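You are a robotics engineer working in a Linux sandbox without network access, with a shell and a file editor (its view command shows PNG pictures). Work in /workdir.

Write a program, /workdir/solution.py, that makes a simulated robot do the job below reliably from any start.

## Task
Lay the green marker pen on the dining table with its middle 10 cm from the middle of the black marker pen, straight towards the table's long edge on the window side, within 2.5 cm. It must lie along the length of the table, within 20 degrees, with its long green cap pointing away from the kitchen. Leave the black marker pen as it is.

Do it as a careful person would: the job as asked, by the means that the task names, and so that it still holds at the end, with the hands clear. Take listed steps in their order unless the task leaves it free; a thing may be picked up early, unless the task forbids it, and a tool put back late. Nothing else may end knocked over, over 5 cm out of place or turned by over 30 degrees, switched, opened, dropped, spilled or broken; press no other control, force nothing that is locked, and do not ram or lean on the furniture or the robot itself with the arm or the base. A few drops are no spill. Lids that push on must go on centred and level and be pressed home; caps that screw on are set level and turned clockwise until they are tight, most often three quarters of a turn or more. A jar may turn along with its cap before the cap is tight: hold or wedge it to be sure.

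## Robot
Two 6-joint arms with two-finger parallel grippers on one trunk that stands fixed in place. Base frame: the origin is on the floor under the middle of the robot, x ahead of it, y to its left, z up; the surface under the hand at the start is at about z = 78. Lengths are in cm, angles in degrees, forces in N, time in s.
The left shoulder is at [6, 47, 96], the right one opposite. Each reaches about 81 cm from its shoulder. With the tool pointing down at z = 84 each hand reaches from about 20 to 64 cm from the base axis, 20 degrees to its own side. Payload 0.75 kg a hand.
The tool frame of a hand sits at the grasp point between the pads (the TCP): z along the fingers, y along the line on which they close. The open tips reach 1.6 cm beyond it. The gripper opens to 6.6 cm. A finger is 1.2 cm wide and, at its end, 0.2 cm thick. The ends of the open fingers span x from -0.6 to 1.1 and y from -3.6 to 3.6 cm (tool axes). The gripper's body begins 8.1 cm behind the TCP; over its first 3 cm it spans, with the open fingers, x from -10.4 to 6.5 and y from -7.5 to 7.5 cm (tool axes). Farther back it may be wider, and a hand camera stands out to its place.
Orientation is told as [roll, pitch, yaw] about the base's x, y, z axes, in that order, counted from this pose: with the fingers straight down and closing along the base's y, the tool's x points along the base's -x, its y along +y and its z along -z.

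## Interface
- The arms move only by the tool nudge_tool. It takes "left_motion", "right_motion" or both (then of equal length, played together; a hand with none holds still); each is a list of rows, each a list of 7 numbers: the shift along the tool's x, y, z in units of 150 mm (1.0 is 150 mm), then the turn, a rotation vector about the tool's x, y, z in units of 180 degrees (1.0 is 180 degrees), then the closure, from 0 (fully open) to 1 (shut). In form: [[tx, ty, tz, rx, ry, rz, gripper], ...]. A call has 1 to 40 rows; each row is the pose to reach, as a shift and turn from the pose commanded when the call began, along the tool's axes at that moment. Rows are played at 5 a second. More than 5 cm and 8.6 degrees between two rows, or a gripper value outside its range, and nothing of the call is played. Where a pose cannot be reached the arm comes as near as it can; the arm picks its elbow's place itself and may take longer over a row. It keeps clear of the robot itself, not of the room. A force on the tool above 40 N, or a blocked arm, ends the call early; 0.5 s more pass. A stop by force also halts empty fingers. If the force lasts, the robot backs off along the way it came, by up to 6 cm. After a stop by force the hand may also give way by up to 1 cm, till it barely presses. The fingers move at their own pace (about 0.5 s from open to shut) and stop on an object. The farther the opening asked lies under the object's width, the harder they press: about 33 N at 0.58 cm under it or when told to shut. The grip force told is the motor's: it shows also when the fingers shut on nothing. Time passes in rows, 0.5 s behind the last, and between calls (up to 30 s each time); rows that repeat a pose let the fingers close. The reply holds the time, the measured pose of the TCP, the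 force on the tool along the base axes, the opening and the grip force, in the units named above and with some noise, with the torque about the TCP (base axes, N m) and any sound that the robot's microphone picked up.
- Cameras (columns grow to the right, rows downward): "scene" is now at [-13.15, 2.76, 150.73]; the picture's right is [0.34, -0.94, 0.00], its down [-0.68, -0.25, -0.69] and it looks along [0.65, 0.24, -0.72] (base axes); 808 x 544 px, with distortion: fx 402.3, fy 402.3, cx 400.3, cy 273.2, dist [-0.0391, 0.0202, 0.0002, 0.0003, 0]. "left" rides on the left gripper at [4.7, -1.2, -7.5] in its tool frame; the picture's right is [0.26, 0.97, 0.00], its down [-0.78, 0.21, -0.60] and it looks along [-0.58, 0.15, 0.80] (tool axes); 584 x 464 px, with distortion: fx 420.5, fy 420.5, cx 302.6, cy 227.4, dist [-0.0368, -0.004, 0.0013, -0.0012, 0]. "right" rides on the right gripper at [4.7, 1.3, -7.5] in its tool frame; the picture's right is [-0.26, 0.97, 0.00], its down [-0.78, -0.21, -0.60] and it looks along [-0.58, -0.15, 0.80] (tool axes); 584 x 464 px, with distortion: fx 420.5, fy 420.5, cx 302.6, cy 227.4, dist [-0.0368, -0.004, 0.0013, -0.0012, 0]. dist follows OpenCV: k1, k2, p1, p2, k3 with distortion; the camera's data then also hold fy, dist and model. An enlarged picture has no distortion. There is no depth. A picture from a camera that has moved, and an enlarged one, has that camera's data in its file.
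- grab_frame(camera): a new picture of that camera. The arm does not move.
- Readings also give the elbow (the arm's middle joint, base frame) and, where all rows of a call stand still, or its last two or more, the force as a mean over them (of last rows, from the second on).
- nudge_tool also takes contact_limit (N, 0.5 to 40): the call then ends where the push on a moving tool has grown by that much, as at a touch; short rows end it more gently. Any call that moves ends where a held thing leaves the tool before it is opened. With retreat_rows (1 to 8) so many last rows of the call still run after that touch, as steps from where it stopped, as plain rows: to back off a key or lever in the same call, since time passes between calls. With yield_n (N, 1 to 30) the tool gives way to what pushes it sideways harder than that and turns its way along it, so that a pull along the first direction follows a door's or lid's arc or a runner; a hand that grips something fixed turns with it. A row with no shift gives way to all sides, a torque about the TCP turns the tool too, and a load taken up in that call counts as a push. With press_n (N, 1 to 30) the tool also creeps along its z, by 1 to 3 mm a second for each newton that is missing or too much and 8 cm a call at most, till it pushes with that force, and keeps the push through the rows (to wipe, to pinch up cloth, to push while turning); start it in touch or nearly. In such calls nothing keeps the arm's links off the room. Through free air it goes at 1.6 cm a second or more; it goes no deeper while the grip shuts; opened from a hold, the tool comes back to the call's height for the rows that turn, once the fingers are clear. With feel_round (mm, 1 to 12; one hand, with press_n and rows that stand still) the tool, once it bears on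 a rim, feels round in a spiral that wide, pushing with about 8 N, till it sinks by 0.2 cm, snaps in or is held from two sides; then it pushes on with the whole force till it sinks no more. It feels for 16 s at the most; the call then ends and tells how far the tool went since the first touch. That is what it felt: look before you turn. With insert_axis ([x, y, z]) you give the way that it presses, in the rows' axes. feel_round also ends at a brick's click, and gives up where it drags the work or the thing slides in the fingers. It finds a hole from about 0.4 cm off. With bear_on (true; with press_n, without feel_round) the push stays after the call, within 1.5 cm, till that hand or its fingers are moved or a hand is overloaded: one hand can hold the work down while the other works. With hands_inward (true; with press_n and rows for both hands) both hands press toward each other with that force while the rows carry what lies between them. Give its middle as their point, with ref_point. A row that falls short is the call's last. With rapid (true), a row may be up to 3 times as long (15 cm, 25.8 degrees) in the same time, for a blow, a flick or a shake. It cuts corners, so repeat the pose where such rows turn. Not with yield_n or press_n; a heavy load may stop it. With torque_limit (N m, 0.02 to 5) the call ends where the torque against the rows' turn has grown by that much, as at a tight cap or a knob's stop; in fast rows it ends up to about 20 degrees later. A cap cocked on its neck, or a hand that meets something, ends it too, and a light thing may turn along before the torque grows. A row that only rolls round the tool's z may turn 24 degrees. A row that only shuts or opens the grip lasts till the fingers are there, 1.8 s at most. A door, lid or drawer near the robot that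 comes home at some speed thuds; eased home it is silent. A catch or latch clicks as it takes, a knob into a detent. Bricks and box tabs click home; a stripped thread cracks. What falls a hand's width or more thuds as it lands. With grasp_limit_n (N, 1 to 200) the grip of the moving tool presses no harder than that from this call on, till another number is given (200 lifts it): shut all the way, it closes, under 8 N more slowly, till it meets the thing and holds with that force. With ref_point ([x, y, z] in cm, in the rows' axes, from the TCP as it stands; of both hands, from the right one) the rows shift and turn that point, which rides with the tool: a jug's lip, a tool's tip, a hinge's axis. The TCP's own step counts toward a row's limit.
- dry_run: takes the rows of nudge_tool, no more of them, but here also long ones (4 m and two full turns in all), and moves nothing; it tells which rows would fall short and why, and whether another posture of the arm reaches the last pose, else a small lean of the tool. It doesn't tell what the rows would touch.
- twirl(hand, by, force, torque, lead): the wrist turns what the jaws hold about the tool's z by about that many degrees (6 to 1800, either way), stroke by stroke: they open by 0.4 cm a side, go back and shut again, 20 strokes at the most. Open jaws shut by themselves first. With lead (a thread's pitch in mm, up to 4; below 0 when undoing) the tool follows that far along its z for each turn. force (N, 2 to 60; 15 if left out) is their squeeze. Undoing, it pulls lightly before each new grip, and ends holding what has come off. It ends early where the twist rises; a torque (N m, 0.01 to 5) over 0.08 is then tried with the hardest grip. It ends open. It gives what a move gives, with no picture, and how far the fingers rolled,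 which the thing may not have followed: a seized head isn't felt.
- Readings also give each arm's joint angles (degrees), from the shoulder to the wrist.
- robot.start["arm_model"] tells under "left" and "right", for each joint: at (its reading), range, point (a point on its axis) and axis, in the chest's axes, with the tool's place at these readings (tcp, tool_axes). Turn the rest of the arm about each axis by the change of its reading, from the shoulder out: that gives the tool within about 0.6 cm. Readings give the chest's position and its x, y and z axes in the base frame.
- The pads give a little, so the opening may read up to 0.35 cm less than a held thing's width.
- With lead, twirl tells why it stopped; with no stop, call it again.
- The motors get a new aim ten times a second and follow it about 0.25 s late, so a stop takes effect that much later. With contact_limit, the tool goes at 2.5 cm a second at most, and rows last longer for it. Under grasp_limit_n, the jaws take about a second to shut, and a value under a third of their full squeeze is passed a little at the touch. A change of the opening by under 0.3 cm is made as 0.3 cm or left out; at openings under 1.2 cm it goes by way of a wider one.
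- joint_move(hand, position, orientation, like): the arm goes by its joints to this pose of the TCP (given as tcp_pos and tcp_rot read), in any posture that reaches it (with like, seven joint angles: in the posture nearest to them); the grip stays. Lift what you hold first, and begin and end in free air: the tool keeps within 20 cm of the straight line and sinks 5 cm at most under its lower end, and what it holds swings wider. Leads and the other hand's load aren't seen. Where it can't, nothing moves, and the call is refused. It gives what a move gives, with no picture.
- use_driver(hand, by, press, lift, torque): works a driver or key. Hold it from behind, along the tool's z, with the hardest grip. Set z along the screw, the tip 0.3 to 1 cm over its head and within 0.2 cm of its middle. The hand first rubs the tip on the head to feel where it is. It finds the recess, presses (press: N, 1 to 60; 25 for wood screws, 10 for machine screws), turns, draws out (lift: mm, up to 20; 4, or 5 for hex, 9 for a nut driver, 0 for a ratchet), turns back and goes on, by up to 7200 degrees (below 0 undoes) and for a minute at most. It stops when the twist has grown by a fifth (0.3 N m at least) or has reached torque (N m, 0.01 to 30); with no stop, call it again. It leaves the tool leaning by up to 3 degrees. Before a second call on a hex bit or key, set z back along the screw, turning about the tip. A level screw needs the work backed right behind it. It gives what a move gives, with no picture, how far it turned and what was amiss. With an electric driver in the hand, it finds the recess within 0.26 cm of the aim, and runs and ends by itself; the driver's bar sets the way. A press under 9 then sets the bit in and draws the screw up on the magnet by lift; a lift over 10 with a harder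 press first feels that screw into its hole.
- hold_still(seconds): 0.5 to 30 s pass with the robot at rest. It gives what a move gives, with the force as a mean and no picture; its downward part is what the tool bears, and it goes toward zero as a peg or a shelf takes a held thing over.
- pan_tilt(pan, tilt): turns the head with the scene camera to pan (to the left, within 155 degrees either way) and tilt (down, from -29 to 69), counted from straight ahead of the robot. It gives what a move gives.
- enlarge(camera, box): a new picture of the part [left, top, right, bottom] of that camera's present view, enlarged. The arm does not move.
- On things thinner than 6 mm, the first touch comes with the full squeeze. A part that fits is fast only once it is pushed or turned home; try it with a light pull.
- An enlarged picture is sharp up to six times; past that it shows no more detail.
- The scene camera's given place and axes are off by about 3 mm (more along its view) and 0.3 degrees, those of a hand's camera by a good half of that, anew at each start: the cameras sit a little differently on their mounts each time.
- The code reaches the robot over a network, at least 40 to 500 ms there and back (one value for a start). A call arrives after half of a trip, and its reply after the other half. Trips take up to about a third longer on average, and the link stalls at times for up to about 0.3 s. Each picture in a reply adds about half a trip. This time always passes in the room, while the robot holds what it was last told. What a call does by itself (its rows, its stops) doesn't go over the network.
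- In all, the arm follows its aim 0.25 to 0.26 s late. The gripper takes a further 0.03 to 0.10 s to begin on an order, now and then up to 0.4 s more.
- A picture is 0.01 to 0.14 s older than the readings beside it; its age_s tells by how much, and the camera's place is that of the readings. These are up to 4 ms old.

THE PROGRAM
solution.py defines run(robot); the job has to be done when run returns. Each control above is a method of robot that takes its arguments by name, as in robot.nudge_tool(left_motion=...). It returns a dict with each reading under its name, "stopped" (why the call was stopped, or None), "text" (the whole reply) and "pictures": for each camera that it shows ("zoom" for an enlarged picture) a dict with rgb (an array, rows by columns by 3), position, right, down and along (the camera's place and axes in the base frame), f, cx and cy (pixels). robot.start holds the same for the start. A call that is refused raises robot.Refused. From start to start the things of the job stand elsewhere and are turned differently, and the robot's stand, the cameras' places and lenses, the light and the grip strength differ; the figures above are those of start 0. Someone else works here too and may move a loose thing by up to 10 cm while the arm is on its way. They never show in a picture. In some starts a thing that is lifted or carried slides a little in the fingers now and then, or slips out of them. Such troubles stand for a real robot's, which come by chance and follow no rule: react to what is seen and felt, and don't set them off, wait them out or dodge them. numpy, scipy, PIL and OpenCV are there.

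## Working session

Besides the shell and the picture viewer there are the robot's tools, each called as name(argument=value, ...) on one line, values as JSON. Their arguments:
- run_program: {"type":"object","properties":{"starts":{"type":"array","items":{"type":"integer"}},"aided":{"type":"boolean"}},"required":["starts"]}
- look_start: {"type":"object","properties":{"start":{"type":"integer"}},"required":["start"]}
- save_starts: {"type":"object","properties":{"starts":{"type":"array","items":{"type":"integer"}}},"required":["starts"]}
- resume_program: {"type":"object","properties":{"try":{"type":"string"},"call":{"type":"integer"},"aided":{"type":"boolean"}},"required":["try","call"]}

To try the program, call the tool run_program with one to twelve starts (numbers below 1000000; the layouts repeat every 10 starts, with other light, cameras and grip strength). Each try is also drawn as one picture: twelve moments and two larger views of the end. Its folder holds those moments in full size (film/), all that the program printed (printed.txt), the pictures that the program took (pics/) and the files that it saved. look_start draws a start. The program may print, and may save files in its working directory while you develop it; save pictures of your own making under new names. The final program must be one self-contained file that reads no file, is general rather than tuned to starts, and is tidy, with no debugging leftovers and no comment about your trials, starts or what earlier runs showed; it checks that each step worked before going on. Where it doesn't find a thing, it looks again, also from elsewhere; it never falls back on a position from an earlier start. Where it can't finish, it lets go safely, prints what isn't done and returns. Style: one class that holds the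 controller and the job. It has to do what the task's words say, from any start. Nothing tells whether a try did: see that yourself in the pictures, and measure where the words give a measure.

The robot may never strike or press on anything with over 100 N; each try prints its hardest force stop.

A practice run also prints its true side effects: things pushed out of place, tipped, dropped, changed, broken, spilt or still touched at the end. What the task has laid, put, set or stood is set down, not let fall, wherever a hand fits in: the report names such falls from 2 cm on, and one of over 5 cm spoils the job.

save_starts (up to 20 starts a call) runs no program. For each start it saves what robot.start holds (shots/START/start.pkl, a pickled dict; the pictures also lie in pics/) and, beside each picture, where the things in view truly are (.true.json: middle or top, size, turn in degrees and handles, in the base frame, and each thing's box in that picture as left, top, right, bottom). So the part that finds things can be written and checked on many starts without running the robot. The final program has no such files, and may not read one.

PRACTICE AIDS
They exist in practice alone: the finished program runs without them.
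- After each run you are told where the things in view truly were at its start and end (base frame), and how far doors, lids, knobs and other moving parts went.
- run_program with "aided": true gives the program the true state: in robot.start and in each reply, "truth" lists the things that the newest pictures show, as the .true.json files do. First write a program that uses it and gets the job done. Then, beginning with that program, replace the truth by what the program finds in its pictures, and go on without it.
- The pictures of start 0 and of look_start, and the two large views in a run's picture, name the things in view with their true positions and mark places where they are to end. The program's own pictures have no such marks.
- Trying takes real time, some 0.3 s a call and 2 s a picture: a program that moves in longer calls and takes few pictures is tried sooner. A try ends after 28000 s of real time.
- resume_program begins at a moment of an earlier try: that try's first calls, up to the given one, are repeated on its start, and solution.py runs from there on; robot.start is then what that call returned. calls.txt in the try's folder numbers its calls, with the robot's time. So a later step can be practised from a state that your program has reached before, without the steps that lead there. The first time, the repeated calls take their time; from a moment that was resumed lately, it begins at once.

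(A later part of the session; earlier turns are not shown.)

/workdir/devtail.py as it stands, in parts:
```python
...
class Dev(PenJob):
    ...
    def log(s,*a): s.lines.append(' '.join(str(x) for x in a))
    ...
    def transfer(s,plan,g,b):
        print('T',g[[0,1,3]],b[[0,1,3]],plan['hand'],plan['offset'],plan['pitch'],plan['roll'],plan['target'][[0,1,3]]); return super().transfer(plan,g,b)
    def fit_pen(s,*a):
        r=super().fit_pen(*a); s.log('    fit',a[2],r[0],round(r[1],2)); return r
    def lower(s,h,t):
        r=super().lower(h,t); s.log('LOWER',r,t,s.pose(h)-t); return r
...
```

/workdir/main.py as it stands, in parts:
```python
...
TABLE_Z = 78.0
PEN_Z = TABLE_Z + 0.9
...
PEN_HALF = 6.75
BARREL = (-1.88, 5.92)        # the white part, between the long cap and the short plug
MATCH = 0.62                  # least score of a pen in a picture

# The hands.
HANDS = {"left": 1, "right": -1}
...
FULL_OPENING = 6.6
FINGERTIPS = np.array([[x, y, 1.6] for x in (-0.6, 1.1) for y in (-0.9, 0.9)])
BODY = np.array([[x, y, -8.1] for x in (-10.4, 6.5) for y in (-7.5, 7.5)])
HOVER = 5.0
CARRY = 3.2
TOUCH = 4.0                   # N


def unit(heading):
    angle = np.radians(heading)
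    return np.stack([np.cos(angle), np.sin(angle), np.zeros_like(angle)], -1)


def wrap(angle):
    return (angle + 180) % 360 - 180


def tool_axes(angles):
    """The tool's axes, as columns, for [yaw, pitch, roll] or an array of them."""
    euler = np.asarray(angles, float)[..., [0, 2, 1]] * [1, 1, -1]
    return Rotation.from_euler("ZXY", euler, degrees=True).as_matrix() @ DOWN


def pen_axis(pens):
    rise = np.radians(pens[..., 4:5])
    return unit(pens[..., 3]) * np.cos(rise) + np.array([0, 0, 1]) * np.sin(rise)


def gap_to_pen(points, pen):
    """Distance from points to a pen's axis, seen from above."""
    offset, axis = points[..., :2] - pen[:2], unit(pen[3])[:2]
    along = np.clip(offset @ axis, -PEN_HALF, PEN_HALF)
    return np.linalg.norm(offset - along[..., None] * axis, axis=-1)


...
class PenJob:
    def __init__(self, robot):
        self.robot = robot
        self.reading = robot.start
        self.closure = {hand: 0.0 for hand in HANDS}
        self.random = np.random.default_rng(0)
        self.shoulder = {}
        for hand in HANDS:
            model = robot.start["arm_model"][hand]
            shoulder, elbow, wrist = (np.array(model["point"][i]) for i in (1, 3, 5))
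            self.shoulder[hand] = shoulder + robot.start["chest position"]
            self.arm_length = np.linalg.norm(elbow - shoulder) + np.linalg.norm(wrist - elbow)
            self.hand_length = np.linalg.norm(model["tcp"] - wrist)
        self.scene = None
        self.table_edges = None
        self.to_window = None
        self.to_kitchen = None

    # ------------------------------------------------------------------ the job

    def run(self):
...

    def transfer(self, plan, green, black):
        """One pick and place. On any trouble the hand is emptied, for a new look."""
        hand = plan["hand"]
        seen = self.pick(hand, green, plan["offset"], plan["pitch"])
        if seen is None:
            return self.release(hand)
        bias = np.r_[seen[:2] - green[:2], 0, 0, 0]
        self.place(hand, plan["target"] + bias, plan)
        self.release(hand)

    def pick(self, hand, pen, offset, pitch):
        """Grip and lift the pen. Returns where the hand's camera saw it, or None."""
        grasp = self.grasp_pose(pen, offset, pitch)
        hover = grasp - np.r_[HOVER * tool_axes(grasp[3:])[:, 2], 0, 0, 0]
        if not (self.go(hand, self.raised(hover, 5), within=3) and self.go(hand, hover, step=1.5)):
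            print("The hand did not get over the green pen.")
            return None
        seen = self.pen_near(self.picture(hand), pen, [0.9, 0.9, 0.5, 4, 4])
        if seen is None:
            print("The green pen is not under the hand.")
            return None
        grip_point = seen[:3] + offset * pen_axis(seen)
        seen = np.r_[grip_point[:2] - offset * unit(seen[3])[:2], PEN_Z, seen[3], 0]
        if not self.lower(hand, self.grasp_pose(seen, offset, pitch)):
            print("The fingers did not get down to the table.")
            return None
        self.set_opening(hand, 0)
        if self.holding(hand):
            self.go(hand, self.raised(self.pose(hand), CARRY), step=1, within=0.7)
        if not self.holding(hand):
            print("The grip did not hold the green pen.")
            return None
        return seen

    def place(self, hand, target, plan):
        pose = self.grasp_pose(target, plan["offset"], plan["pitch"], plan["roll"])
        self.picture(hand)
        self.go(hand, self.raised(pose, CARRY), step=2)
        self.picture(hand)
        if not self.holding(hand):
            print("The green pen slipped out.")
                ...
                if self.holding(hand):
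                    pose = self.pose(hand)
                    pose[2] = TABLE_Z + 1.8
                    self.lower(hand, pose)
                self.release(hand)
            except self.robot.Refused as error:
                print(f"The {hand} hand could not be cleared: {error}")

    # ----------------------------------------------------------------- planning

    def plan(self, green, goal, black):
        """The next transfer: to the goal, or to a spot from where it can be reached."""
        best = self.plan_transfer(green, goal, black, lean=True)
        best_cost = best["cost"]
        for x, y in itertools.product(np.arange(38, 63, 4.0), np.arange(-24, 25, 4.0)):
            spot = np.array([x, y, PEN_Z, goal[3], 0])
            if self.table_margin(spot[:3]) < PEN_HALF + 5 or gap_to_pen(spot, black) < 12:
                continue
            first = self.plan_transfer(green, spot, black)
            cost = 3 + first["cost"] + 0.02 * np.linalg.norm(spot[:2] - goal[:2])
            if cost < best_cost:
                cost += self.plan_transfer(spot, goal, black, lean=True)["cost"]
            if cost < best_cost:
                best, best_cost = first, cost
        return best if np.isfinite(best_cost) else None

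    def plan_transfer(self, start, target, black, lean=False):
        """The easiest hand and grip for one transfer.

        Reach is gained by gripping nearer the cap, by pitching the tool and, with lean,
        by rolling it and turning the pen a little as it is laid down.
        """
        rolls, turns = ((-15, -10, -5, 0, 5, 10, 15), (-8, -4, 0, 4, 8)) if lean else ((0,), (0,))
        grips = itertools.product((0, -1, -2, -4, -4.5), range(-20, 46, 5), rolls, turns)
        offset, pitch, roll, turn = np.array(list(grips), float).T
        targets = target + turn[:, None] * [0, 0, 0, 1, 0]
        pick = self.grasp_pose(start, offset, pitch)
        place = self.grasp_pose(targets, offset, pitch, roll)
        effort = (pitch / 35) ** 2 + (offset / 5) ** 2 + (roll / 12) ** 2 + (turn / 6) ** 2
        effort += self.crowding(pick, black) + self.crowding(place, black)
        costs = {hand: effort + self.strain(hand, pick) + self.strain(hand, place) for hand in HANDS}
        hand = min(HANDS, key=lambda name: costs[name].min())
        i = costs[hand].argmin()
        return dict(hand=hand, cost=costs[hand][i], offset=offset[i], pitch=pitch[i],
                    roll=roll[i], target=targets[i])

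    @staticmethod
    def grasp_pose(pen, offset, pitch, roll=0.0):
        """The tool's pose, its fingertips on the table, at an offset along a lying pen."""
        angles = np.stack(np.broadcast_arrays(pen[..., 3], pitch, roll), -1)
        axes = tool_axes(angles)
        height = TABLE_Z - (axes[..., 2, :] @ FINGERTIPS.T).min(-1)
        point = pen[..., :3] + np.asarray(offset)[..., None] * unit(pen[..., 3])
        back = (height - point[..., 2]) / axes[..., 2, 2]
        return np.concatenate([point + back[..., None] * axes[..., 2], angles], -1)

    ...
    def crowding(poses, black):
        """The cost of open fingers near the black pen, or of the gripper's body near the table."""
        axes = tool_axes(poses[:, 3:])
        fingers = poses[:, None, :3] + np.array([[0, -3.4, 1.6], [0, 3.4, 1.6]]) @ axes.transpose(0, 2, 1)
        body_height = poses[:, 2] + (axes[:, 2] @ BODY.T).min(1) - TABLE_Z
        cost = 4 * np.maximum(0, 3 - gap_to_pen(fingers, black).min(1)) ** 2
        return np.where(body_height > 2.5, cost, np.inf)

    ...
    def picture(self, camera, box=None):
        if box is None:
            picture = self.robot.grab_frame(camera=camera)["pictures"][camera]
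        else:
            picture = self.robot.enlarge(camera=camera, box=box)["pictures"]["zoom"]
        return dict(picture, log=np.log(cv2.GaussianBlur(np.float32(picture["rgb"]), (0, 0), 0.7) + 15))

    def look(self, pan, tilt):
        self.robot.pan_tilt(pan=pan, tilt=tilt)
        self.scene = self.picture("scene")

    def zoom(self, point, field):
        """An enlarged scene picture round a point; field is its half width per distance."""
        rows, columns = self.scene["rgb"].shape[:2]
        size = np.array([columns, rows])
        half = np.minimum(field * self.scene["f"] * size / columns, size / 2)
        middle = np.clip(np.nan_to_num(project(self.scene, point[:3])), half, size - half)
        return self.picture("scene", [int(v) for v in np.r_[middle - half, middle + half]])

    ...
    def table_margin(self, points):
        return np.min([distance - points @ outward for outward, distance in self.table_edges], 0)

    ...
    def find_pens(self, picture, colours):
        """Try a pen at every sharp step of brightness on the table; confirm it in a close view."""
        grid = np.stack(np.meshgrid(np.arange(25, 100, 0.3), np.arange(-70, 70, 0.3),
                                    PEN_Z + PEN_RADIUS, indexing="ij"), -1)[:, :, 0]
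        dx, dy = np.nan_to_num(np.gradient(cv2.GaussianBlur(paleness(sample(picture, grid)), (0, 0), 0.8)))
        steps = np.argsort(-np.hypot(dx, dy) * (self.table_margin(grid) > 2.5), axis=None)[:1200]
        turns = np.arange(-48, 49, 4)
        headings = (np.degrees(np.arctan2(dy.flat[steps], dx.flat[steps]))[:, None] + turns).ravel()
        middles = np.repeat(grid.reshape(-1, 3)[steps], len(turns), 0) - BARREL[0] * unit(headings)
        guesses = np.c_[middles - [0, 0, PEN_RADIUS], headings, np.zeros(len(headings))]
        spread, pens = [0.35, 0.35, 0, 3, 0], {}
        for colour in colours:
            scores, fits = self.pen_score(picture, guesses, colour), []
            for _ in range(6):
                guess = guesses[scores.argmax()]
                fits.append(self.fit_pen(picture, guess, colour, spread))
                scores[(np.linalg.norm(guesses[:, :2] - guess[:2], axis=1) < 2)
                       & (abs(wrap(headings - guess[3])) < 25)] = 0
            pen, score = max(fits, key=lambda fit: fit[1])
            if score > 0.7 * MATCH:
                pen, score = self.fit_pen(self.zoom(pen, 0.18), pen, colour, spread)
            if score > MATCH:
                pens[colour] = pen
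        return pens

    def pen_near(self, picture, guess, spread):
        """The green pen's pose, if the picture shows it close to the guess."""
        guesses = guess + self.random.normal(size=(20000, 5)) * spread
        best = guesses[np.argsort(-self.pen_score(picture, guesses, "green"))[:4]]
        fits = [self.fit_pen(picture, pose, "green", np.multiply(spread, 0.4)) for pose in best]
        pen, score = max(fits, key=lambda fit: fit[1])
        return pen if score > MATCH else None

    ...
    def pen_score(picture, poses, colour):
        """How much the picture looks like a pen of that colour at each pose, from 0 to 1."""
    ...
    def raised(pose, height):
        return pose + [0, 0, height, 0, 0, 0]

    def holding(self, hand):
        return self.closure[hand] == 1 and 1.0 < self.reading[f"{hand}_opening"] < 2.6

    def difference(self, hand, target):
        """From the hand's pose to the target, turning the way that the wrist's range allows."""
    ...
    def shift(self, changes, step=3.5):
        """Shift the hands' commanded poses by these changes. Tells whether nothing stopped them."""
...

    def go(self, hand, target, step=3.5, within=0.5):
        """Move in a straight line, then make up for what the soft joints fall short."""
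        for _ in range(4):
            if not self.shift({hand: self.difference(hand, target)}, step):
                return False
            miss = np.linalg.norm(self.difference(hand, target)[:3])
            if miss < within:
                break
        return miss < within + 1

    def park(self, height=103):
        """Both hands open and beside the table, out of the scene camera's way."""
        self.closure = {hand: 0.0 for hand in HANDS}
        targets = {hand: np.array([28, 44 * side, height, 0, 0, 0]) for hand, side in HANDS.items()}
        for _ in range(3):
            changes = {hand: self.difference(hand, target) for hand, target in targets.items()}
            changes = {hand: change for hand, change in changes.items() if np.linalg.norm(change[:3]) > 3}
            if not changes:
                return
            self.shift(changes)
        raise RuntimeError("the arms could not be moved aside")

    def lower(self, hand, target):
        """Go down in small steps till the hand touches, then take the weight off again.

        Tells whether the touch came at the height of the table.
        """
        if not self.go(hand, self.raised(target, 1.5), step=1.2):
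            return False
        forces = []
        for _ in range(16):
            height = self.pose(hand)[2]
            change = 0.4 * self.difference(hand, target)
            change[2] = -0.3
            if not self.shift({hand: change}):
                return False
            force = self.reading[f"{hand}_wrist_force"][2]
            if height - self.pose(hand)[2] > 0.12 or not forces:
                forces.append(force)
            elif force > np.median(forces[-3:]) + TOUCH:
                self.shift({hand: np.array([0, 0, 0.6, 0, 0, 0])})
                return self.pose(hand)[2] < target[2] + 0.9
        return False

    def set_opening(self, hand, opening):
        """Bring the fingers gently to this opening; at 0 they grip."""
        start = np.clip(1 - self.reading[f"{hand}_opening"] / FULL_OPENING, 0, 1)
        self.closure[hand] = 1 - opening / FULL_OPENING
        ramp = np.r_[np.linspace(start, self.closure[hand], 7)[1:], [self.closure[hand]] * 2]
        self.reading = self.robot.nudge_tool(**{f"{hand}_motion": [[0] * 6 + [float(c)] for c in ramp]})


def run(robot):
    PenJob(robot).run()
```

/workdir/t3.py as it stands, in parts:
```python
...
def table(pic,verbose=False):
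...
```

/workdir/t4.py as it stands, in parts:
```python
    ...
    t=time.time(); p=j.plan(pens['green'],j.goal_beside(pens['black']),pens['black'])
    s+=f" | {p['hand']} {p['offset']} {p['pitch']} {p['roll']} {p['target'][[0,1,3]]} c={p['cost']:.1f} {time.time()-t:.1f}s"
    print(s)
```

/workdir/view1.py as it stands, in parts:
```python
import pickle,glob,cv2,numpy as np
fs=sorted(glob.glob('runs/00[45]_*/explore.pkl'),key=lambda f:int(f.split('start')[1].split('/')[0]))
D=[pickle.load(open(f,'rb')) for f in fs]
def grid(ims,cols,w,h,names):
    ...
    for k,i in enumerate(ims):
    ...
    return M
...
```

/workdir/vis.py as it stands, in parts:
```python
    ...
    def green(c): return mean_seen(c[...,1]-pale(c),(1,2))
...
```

View /workdir/v/a.png

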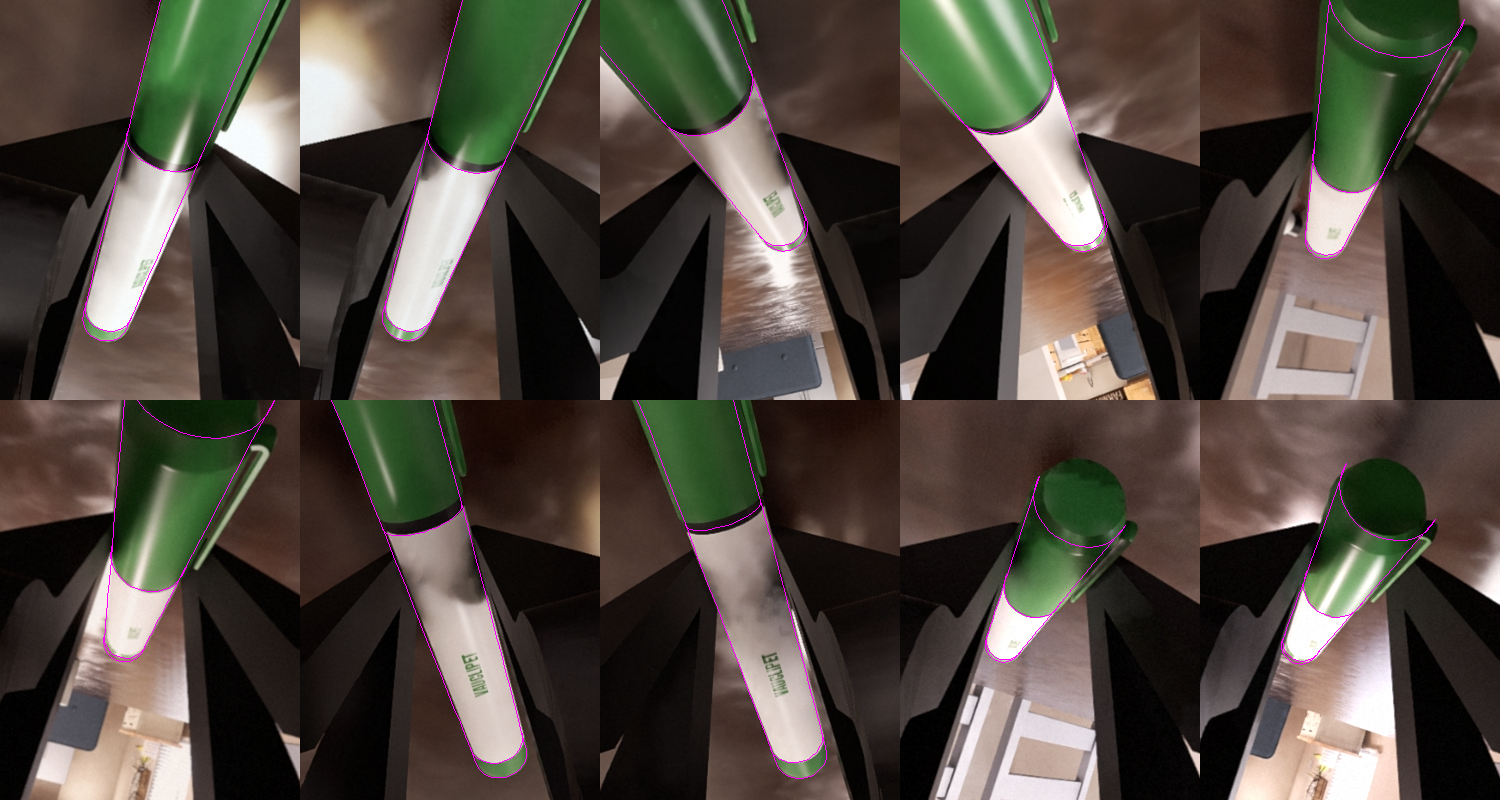

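```bash
cd /workdir && python3 - <<'EOF'
s=open('main.py').read()

s=s.replace('''MATCH = 0.62                  # least score of a pen in a picture
''','''SCENE_MATCH = 0.68            # least score of a pen in a close scene picture
HAND_MATCH = 0.5              # and in a hand's picture, where it is seen at a slant
''')
s=s.replace('''HOVER = 5.0
CARRY = 3.2
TOUCH = 4.0                   # N
''','''GRASP_OPENING = 4.8
HOVER = 5.0                   # back along the fingers, for the last look before a grasp
CARRY_LOW, CARRY_OVER = 2.4, 3.8   # above the table, and above it where the black pen is crossed
TOUCH = 5.0                   # N beyond the joints' friction
''')
s=s.replace('''        self.to_kitchen = None

''','''        self.to_kitchen = None
        self.unseen = None    # where a hand's camera last failed to show the green pen

''')

a=s.index("    def transfer(self, plan, green, black):"); b=s.index("    # ----------------------------------------------------------------- planning")
s=s[:a]+'''    def transfer(self, plan, green, black):
        """One pick and place. After any trouble the hand is emptied, for a new look."""
        hand = plan["hand"]
        seen = self.approach(plan, green)
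        if seen is not None and self.grip(plan, seen):
            # What the hand's and the scene camera disagree by holds for the target, too.
            target = plan["target"] + np.r_[seen[:3] - green[:3], 0, 0]
            self.place(plan, target, black, self.pose(hand))
        self.release(hand)

    def approach(self, plan, green):
        """Bring the hand over the green pen. Returns the pen's pose as seen from there, or None."""
        hand, offset = plan["hand"], plan["offset"]
        hover = self.grasp_pose(green, offset, plan["pitch"], *plan["pick_lean"])
        hover[:3] -= HOVER * tool_axes(hover[3:])[:, 2]
        if not (self.go(hand, self.raised(hover, 6), within=3) and self.go(hand, hover, step=1.5, within=0.8)):
            print("The hand did not get over the green pen.")
            return None
        seen = self.pen_near(self.picture(hand), green, [1.1, 1.1, 0.7, 5, 4])
        if seen is not None:
            return np.r_[seen[:3] + offset * (pen_axis(seen) - unit(seen[3])), seen[3], 0]
        if self.unseen is not None and np.linalg.norm(green[:2] - self.unseen[:2]) < 0.7:
            return green      # the scene camera has confirmed it there a second time
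        self.unseen = green
        print("The green pen is not under the hand; looking again.")
        return None

    def grip(self, plan, pen):
        hand = plan["hand"]
        self.closure[hand] = 1 - GRASP_OPENING / FULL_OPENING
        if not self.lower(hand, self.grasp_pose(pen, plan["offset"], plan["pitch"], *plan["pick_lean"])):
            print("The fingers did not get down to the table; looking again.")
            return False
        self.set_opening(hand, 0)
        if not self.holding(hand):
            print("The fingers did not close on the green pen; looking again.")
        return self.holding(hand)

    def place(self, plan, target, black, origin):
        """Carry the pen from the pose where it was gripped and lower it onto the target."""
        hand, pitch, lean = plan["hand"], plan["pitch"], plan["place_lean"]
        moved = self.find_pens(self.zoom(black, 0.35), ("black",)).get("black", black)
        if plan["final"]:
            target = target + np.r_[moved[:2] - black[:2], 0, 0, 0]
        if not self.carry(hand, self.grasp_pose(target, plan["offset"], pitch, *lean), moved):
            return
        pose = self.grasp_pose(target, self.offset_in_hand(plan), pitch, *lean)
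        if self.lower(hand, pose) or not self.holding(hand):
            return
        print("The green pen could not be set down there; taking it back.")
        if self.carry(hand, origin, moved):
            self.lower(hand, origin)

    def offset_in_hand(self, plan):
        """Where along the pen the fingers hold it now, since it may have slid."""
        hand = plan["hand"]
        lying = np.array([0, 0, PEN_Z, 0, 0])
        planned, pose = self.grasp_pose(lying, plan["offset"], plan["pitch"]), self.pose(hand)
        turn = tool_axes(pose[3:]) @ tool_axes(planned[3:]).T
        middle, axis = pose[:3] + turn @ (lying[:3] - planned[:3]), turn[:, 0]
        guess = np.r_[middle, np.degrees([np.arctan2(axis[1], axis[0]), np.arcsin(axis[2])])]
        seen = self.pen_near(self.picture(hand), guess, [1.1, 1.1, 0.5, 3, 6])
        return plan["offset"] if seen is None else plan["offset"] - (seen[:3] - middle) @ axis

    def release(self, hand):
        """Open the fingers and draw the hand up, clear of the pens."""
        if self.closure[hand] == 1:
            self.set_opening(hand, np.clip(self.reading[f"{hand}_opening"] + 2.8, 0, FULL_OPENING))
        pose = self.pose(hand)
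        if pose[2] < TABLE_Z + 10:
            self.go(hand, self.raised(pose, 4), step=0.8, within=2)
            self.go(hand, self.raised(pose, 10), within=3)

    def let_go(self):
        """Set down whatever is held and clear the hands."""
        for hand in HANDS:
            try:
                if self.holding(hand):
                    self.set_down(hand)
                self.release(hand)
            except self.robot.Refused as error:
                print(f"The {hand} hand could not be cleared: {error}")

    def set_down(self, hand):
        pose = self.pose(hand)
        self.lower(hand, np.r_[pose[:2], TABLE_Z + 1.8, pose[3:]])

'''+s[b:]

a=s.index("    def plan(self, green, goal, black):"); b=s.index("    @staticmethod\n    def crowding")
s=s[:a]+'''    def plan(self, green, goal, black):
        """The next transfer: to the goal, or to a spot from where it can be reached."""
        best = self.plan_transfer(green, goal, black, final=True)
        best_cost = best["cost"]
        if np.linalg.norm(green[:2] - goal[:2]) < 5 and np.isfinite(best_cost):
            return best
        for x, y in itertools.product(np.arange(38, 63, 4.0), np.arange(-24, 25, 4.0)):
            spot = np.array([x, y, PEN_Z, goal[3], 0])
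            if self.table_margin(spot[:3]) < PEN_HALF + 6 or gap_to_pen(spot, black) < 12:
                continue
            first = self.plan_transfer(green, spot, black, final=False)
            cost = 3 + first["cost"] + 0.02 * np.linalg.norm(spot[:2] - goal[:2])
            if cost < best_cost:
                cost += self.plan_transfer(spot, goal, black, final=True)["cost"]
            if cost < best_cost:
                best, best_cost = first, cost
        return best if np.isfinite(best_cost) else None

    def plan_transfer(self, start, target, black, final):
        """The easiest hand and grip for one transfer.

        Reach is gained by gripping nearer the cap, by pitching the tool, and by a lean:
        a small roll and turn of the tool, at the goal, at the start or at both.
        """
        leans = list(itertools.product((-12, -6, 0, 6, 12), (-8, -4, 0, 4, 8)))
        upright = (0, 0)
        pairs = [(upright if final else lean) + (lean if final else upright) for lean in leans]
        pairs += [lean + lean for lean in leans if final]
        grips = itertools.product((0, -1, -2, -4, -5), range(-20, 46, 5), pairs)
        offset, pitch, *lean = np.array([(o, p, *pair) for o, p, pair in grips], float).T
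        pick = self.grasp_pose(start, offset, pitch, *lean[:2])
        place = self.grasp_pose(target, offset, pitch, *lean[2:])
        effort = ((np.c_[offset, pitch, np.transpose(lean)] / [5, 35, 5, 4, 12, 6]) ** 2).sum(1)
        effort += self.crowding(pick, black) + self.crowding(place, black)
        costs = {hand: effort + self.strain(hand, pick) + self.strain(hand, place) for hand in HANDS}
        hand = min(HANDS, key=lambda name: costs[name].min())
        i = costs[hand].argmin()
        return dict(hand=hand, cost=costs[hand][i], target=target, final=final, offset=offset[i], pitch=pitch[i],
                    pick_lean=(lean[0][i], lean[1][i]), place_lean=(lean[2][i], lean[3][i]))

    @staticmethod
    def grasp_pose(pen, offset, pitch, roll=0.0, turn=0.0):
        """The tool's pose, its fingertips on the table, at an offset along a lying pen."""
        angles = np.stack(np.broadcast_arrays(pen[3] + turn, pitch, roll), -1)
        axes = tool_axes(angles)
        above_pen = TABLE_Z - PEN_Z - (axes[..., 2, :] @ FINGERTIPS.T).min(-1)
        point = pen[:3] + np.asarray(offset)[..., None] * unit(angles[..., 0])
        return np.concatenate([point + (above_pen / axes[..., 2, 2])[..., None] * axes[..., 2], angles], -1)

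    def arm_span(self, hand, poses):
        """From the shoulder to the wrist."""
        return poses[..., :3] - self.hand_length * tool_axes(poses[..., 3:])[..., 2] - self.shoulder[hand]

    def strain(self, hand, poses):
        """The cost of stretching the arm; infinite beyond its reach or the wrist's range."""
        arm = self.arm_span(hand, poses)
        spare = self.arm_length - np.linalg.norm(abs(arm) + [0, 0, CARRY_OVER], axis=-1)
        twist = wrap(poses[..., 3] - np.degrees(np.arctan2(arm[..., 1], arm[..., 0])))
        return np.where((spare > 1.5) & (abs(twist) < 150), np.maximum(0, 1.8 - spare / 3) ** 2, np.inf)

    def within_reach(self, hand, pose):
        """The pose, drawn towards the shoulder if the arm would be all but straight."""
        arm = self.arm_span(hand, pose)
        longest = np.sqrt((self.arm_length - 0.8) ** 2 - arm[2] ** 2)
        return pose - np.r_[arm[:2] * max(0, 1 - longest / np.linalg.norm(arm[:2])), 0, 0, 0, 0]

'''+s[b:]
s=s.replace("np.array([[0, -3.4, 1.6], [0, 3.4, 1.6]])","np.array([[0, -2.6, 1.6], [0, 2.6, 1.6]])")
s=s.replace("if score > 0.7 * MATCH:","if score > 0.7 * SCENE_MATCH:").replace("            if score > MATCH:\n                pens","            if score > SCENE_MATCH:\n                pens").replace("return pen if score > MATCH else None","return pen if score > HAND_MATCH else None")

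a=s.index("    def go(self, hand, target"); b=s.index("    def park(self")
s=s[:a]+'''    def go(self, hand, target, step=3.5, within=0.5):
        """Move in a straight line, then make up for what the soft joints fall short."""
        target = self.within_reach(hand, target)
        for _ in range(4):
            if not self.shift({hand: self.difference(hand, target)}, step):
                return False
            miss = np.linalg.norm(self.difference(hand, target)[:3])
            if miss < within:
                break
        return miss < within + 1

    def carry(self, hand, target, black):
        """Take the pen to just above the target, low enough for a slip to do no harm.

        The joints' friction lets the hand lag or float by a centimetre or two, so the
        way is cut into legs, and the height is trimmed a little on each.
        """
        start, target = self.pose(hand), self.within_reach(hand, target)
        way = self.difference(hand, target)
        legs = int(np.ceil(max(np.linalg.norm(way[:3]) / 7, abs(way[3]) / 30, 1)))
        swept = start + np.linspace(0, 1, 30)[:, None] * way
        ends = swept[:, :3] + np.arange(-7, 12)[:, None, None] * unit(swept[:, 3])
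        height = CARRY_OVER if gap_to_pen(ends, black).min() < 3.5 else CARRY_LOW
        free = self.shift({hand: np.array([0, 0, height + 1.2, 0, 0, 0])}, step=0.8)
        for leg in range(1, legs + 1):
            if not (free and self.holding(hand)):
                break
            change = self.difference(hand, self.raised(start + way * leg / legs, height))
            change[2] = np.clip(0.5 * change[2], -1, 0.25 if height == CARRY_LOW else 0.8)
            free = self.shift({hand: change}, step=1.8)
        if not self.holding(hand):
            print("The green pen slipped out; looking again.")
        elif not free:
            print("The hand was stopped on its way; setting the pen down.")
            self.set_down(hand)
        return free and self.holding(hand)

'''+s[b:]

a=s.index("    def lower(self, hand, target):"); b=s.index("    def set_opening(self")
s=s[:a]+'''    def lower(self, hand, target):
        """Go down in small steps till the hand touches, then take the weight off again.

        Tells whether the touch came at the height of the table.
        """
        target = self.within_reach(hand, target)
        for _ in range(3):
            change = self.difference(hand, self.raised(target, 1.6))
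            change[2] = min(0, change[2])
            if not self.shift({hand: change}, step=1.2):
                return False
            if np.linalg.norm(self.difference(hand, target)[:2]) < 0.5:
                break
        sinking, pressed = [], 0.0
        for _ in range(24):
            height = self.pose(hand)[2]
            change = self.difference(hand, target)
            steer = not pressed and np.linalg.norm(change[:2]) > 0.25
            change = np.r_[0.4 * steer * change[:2], -0.35, 0.3 * steer * change[3:]]
            if not self.shift({hand: change}):
                return False
            force, sunk = self.reading[f"{hand}_wrist_force"][2], height - self.pose(hand)[2]
            if sunk > 0.15:
                sinking.append(force)
                pressed = 0.0
                continue
            pressed += 0.35 - sunk
            if force > (np.median(sinking[-3:]) if len(sinking) > 1 else 4) + TOUCH:
                self.shift({hand: np.array([0, 0, min(pressed, 1.2), 0, 0, 0])})
                return self.pose(hand)[2] < target[2] + 1.0
        return False

'''+s[b:]
open('main.py','w').write(s)

d=open('devtail.py').read()
d=d.replace("plan['roll'],plan['target'][[0,1,3]])","np.r_[plan['pick_lean'],plan['place_lean']],plan['target'][[0,1,3]])")
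d=d.replace("    def lower(s,h,t):","""    def pen_near(s,pic,g,sp):
        r=super().pen_near(pic,g,sp); s.log('NEAR',None if r is None else r-g, None if r is None else s.pen_score(pic,r[None],'green')); return r
    def offset_in_hand(s,plan):
        r=super().offset_in_hand(plan); s.log('INHAND',plan['offset'],round(r,2)); return r
    def carry(s,h,t,b):
        s.log('CARRY from',s.pose(h)); r=super().carry(h,t,b); s.log('CARRY end',r); return r
    def lower(s,h,t):""")
open('devtail.py','w').write(d)
t=open('t4.py').read().replace("{p['roll']}","{np.r_[p['pick_lean'],p['place_lean']]}")
open('t4.py','w').write(t)
EOF
cat main.py devtail.py > solution.py; python3 t4.py | head -14
```

```text
004_start0 True 0.0 green [ 0.1 -0.5] 0.93 other 0.28 black [ 0.3 -0.7] 0.96 other 0.53 | left 0.0 15.0 [0. 0. 0. 0.] [46.  4.  0.] c=0.2 2.2s
004_start1 True 0.0 green [ 0.4 -0.5] 0.88 other 0.27 black [ 0.5 -0.7] 0.96 other 0.62 | left -2.0 40.0 [ 0.  0. -6.  0.] [56.7  0.2  0. ] c=2.2 0.6s
004_start2 True 0.0 green [-0.2  0.3] 0.86 other 0.35 black [-0.1  0.1] 0.92 other 0.47 | right 0.0 0.0 [0. 0. 0. 0.] [ 49.  -22.4   0. ] c=0.0 1.0s
004_start3 True 0.0 green [ 1.  -0.4] 0.86 other 0.26 black [ 1.  -0.8] 0.91 other 0.49 | left -1.0 30.0 [0. 0. 0. 0.] [46.  0.  0.] c=0.9 1.6s
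004_start4 True 0.0 green [-0.7  0.1] 0.88 other 0.35 black [-0.7  0.1] 0.92 other 0.53 | left -5.0 40.0 [ 0.  0. -6.  0.] [71.7 11.2  0. ] c=3.6 1.3s
004_start5 True 0.0 green [-0.2  0.6] 0.96 other 0.27 black [-0.2  0.5] 0.94 other 0.48 | left 0.0 15.0 [0. 0. 0. 0.] [46.  4.  0.] c=0.2 2.1s
004_start6 True 0.0 green [-0.1 -0.1] 0.92 other 0.28 black [ 0.  -0.3] 0.93 other 0.50 | right 0.0 -5.0 [6. 0. 6. 0.] [ 56.3 -25.9   0. ] c=2.9 1.1s
004_start7 True 0.0 green [-0.9  0.2] 0.87 other 0.33 black [-0.9  0.3] 0.91 other 0.47 | left -2.0 30.0 [0. 0. 0. 0.] [50.  0.  0.] c=1.2 1.6s
004_start8 True 0.0 green [-0.7 -0.6] 0.85 other 0.34 black [-0.6 -0.6] 0.94 other 0.51 | left -1.0 25.0 [0. 0. 0. 0.] [46.  0.  0.] c=0.6 2.1s
004_start9 True 0.0 green [-0.1 -0.3] 0.91 other 0.34 black [-0.  -0.5] 0.94 other 0.51 | left -1.0 25.0 [0. 0. 0. 0.] [46.  0.  0.] c=0.6 2.0s
004_start11 True 0.0 green [-0.  -0.2] 0.90 other 0.27 black [ 0.1 -0.3] 0.96 other 0.60 | left -2.0 40.0 [ 0.  0. -6.  0.] [56.3  0.6  0. ] c=2.0 0.6s
004_start12 True 0.0 green [ 0.1 -0.1] 0.88 other 0.34 black [ 0.3 -0.3] 0.92 other 0.46 | right 0.0 0.0 [0. 0. 0. 0.] [ 49.4 -22.8   0. ] c=0.0 1.0s
005_start13 True 0.0 green [0.5 0.1] 0.89 other 0.31 black [ 0.5 -0. ] 0.93 other 0.50 | left -2.0 25.0 [0. 0. 0. 0.] [46.  0.  0.] c=0.8 1.6s
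005_start14 True 0.0 green [0.5 0. ] 0.89 other 0.35 black [ 0.8 -0.1] 0.91 other 0.54 | left -5.0 45.0 [ 0.  0.  0. -4.] [73.2 11.   0. ] c=4.5 1.9s
```

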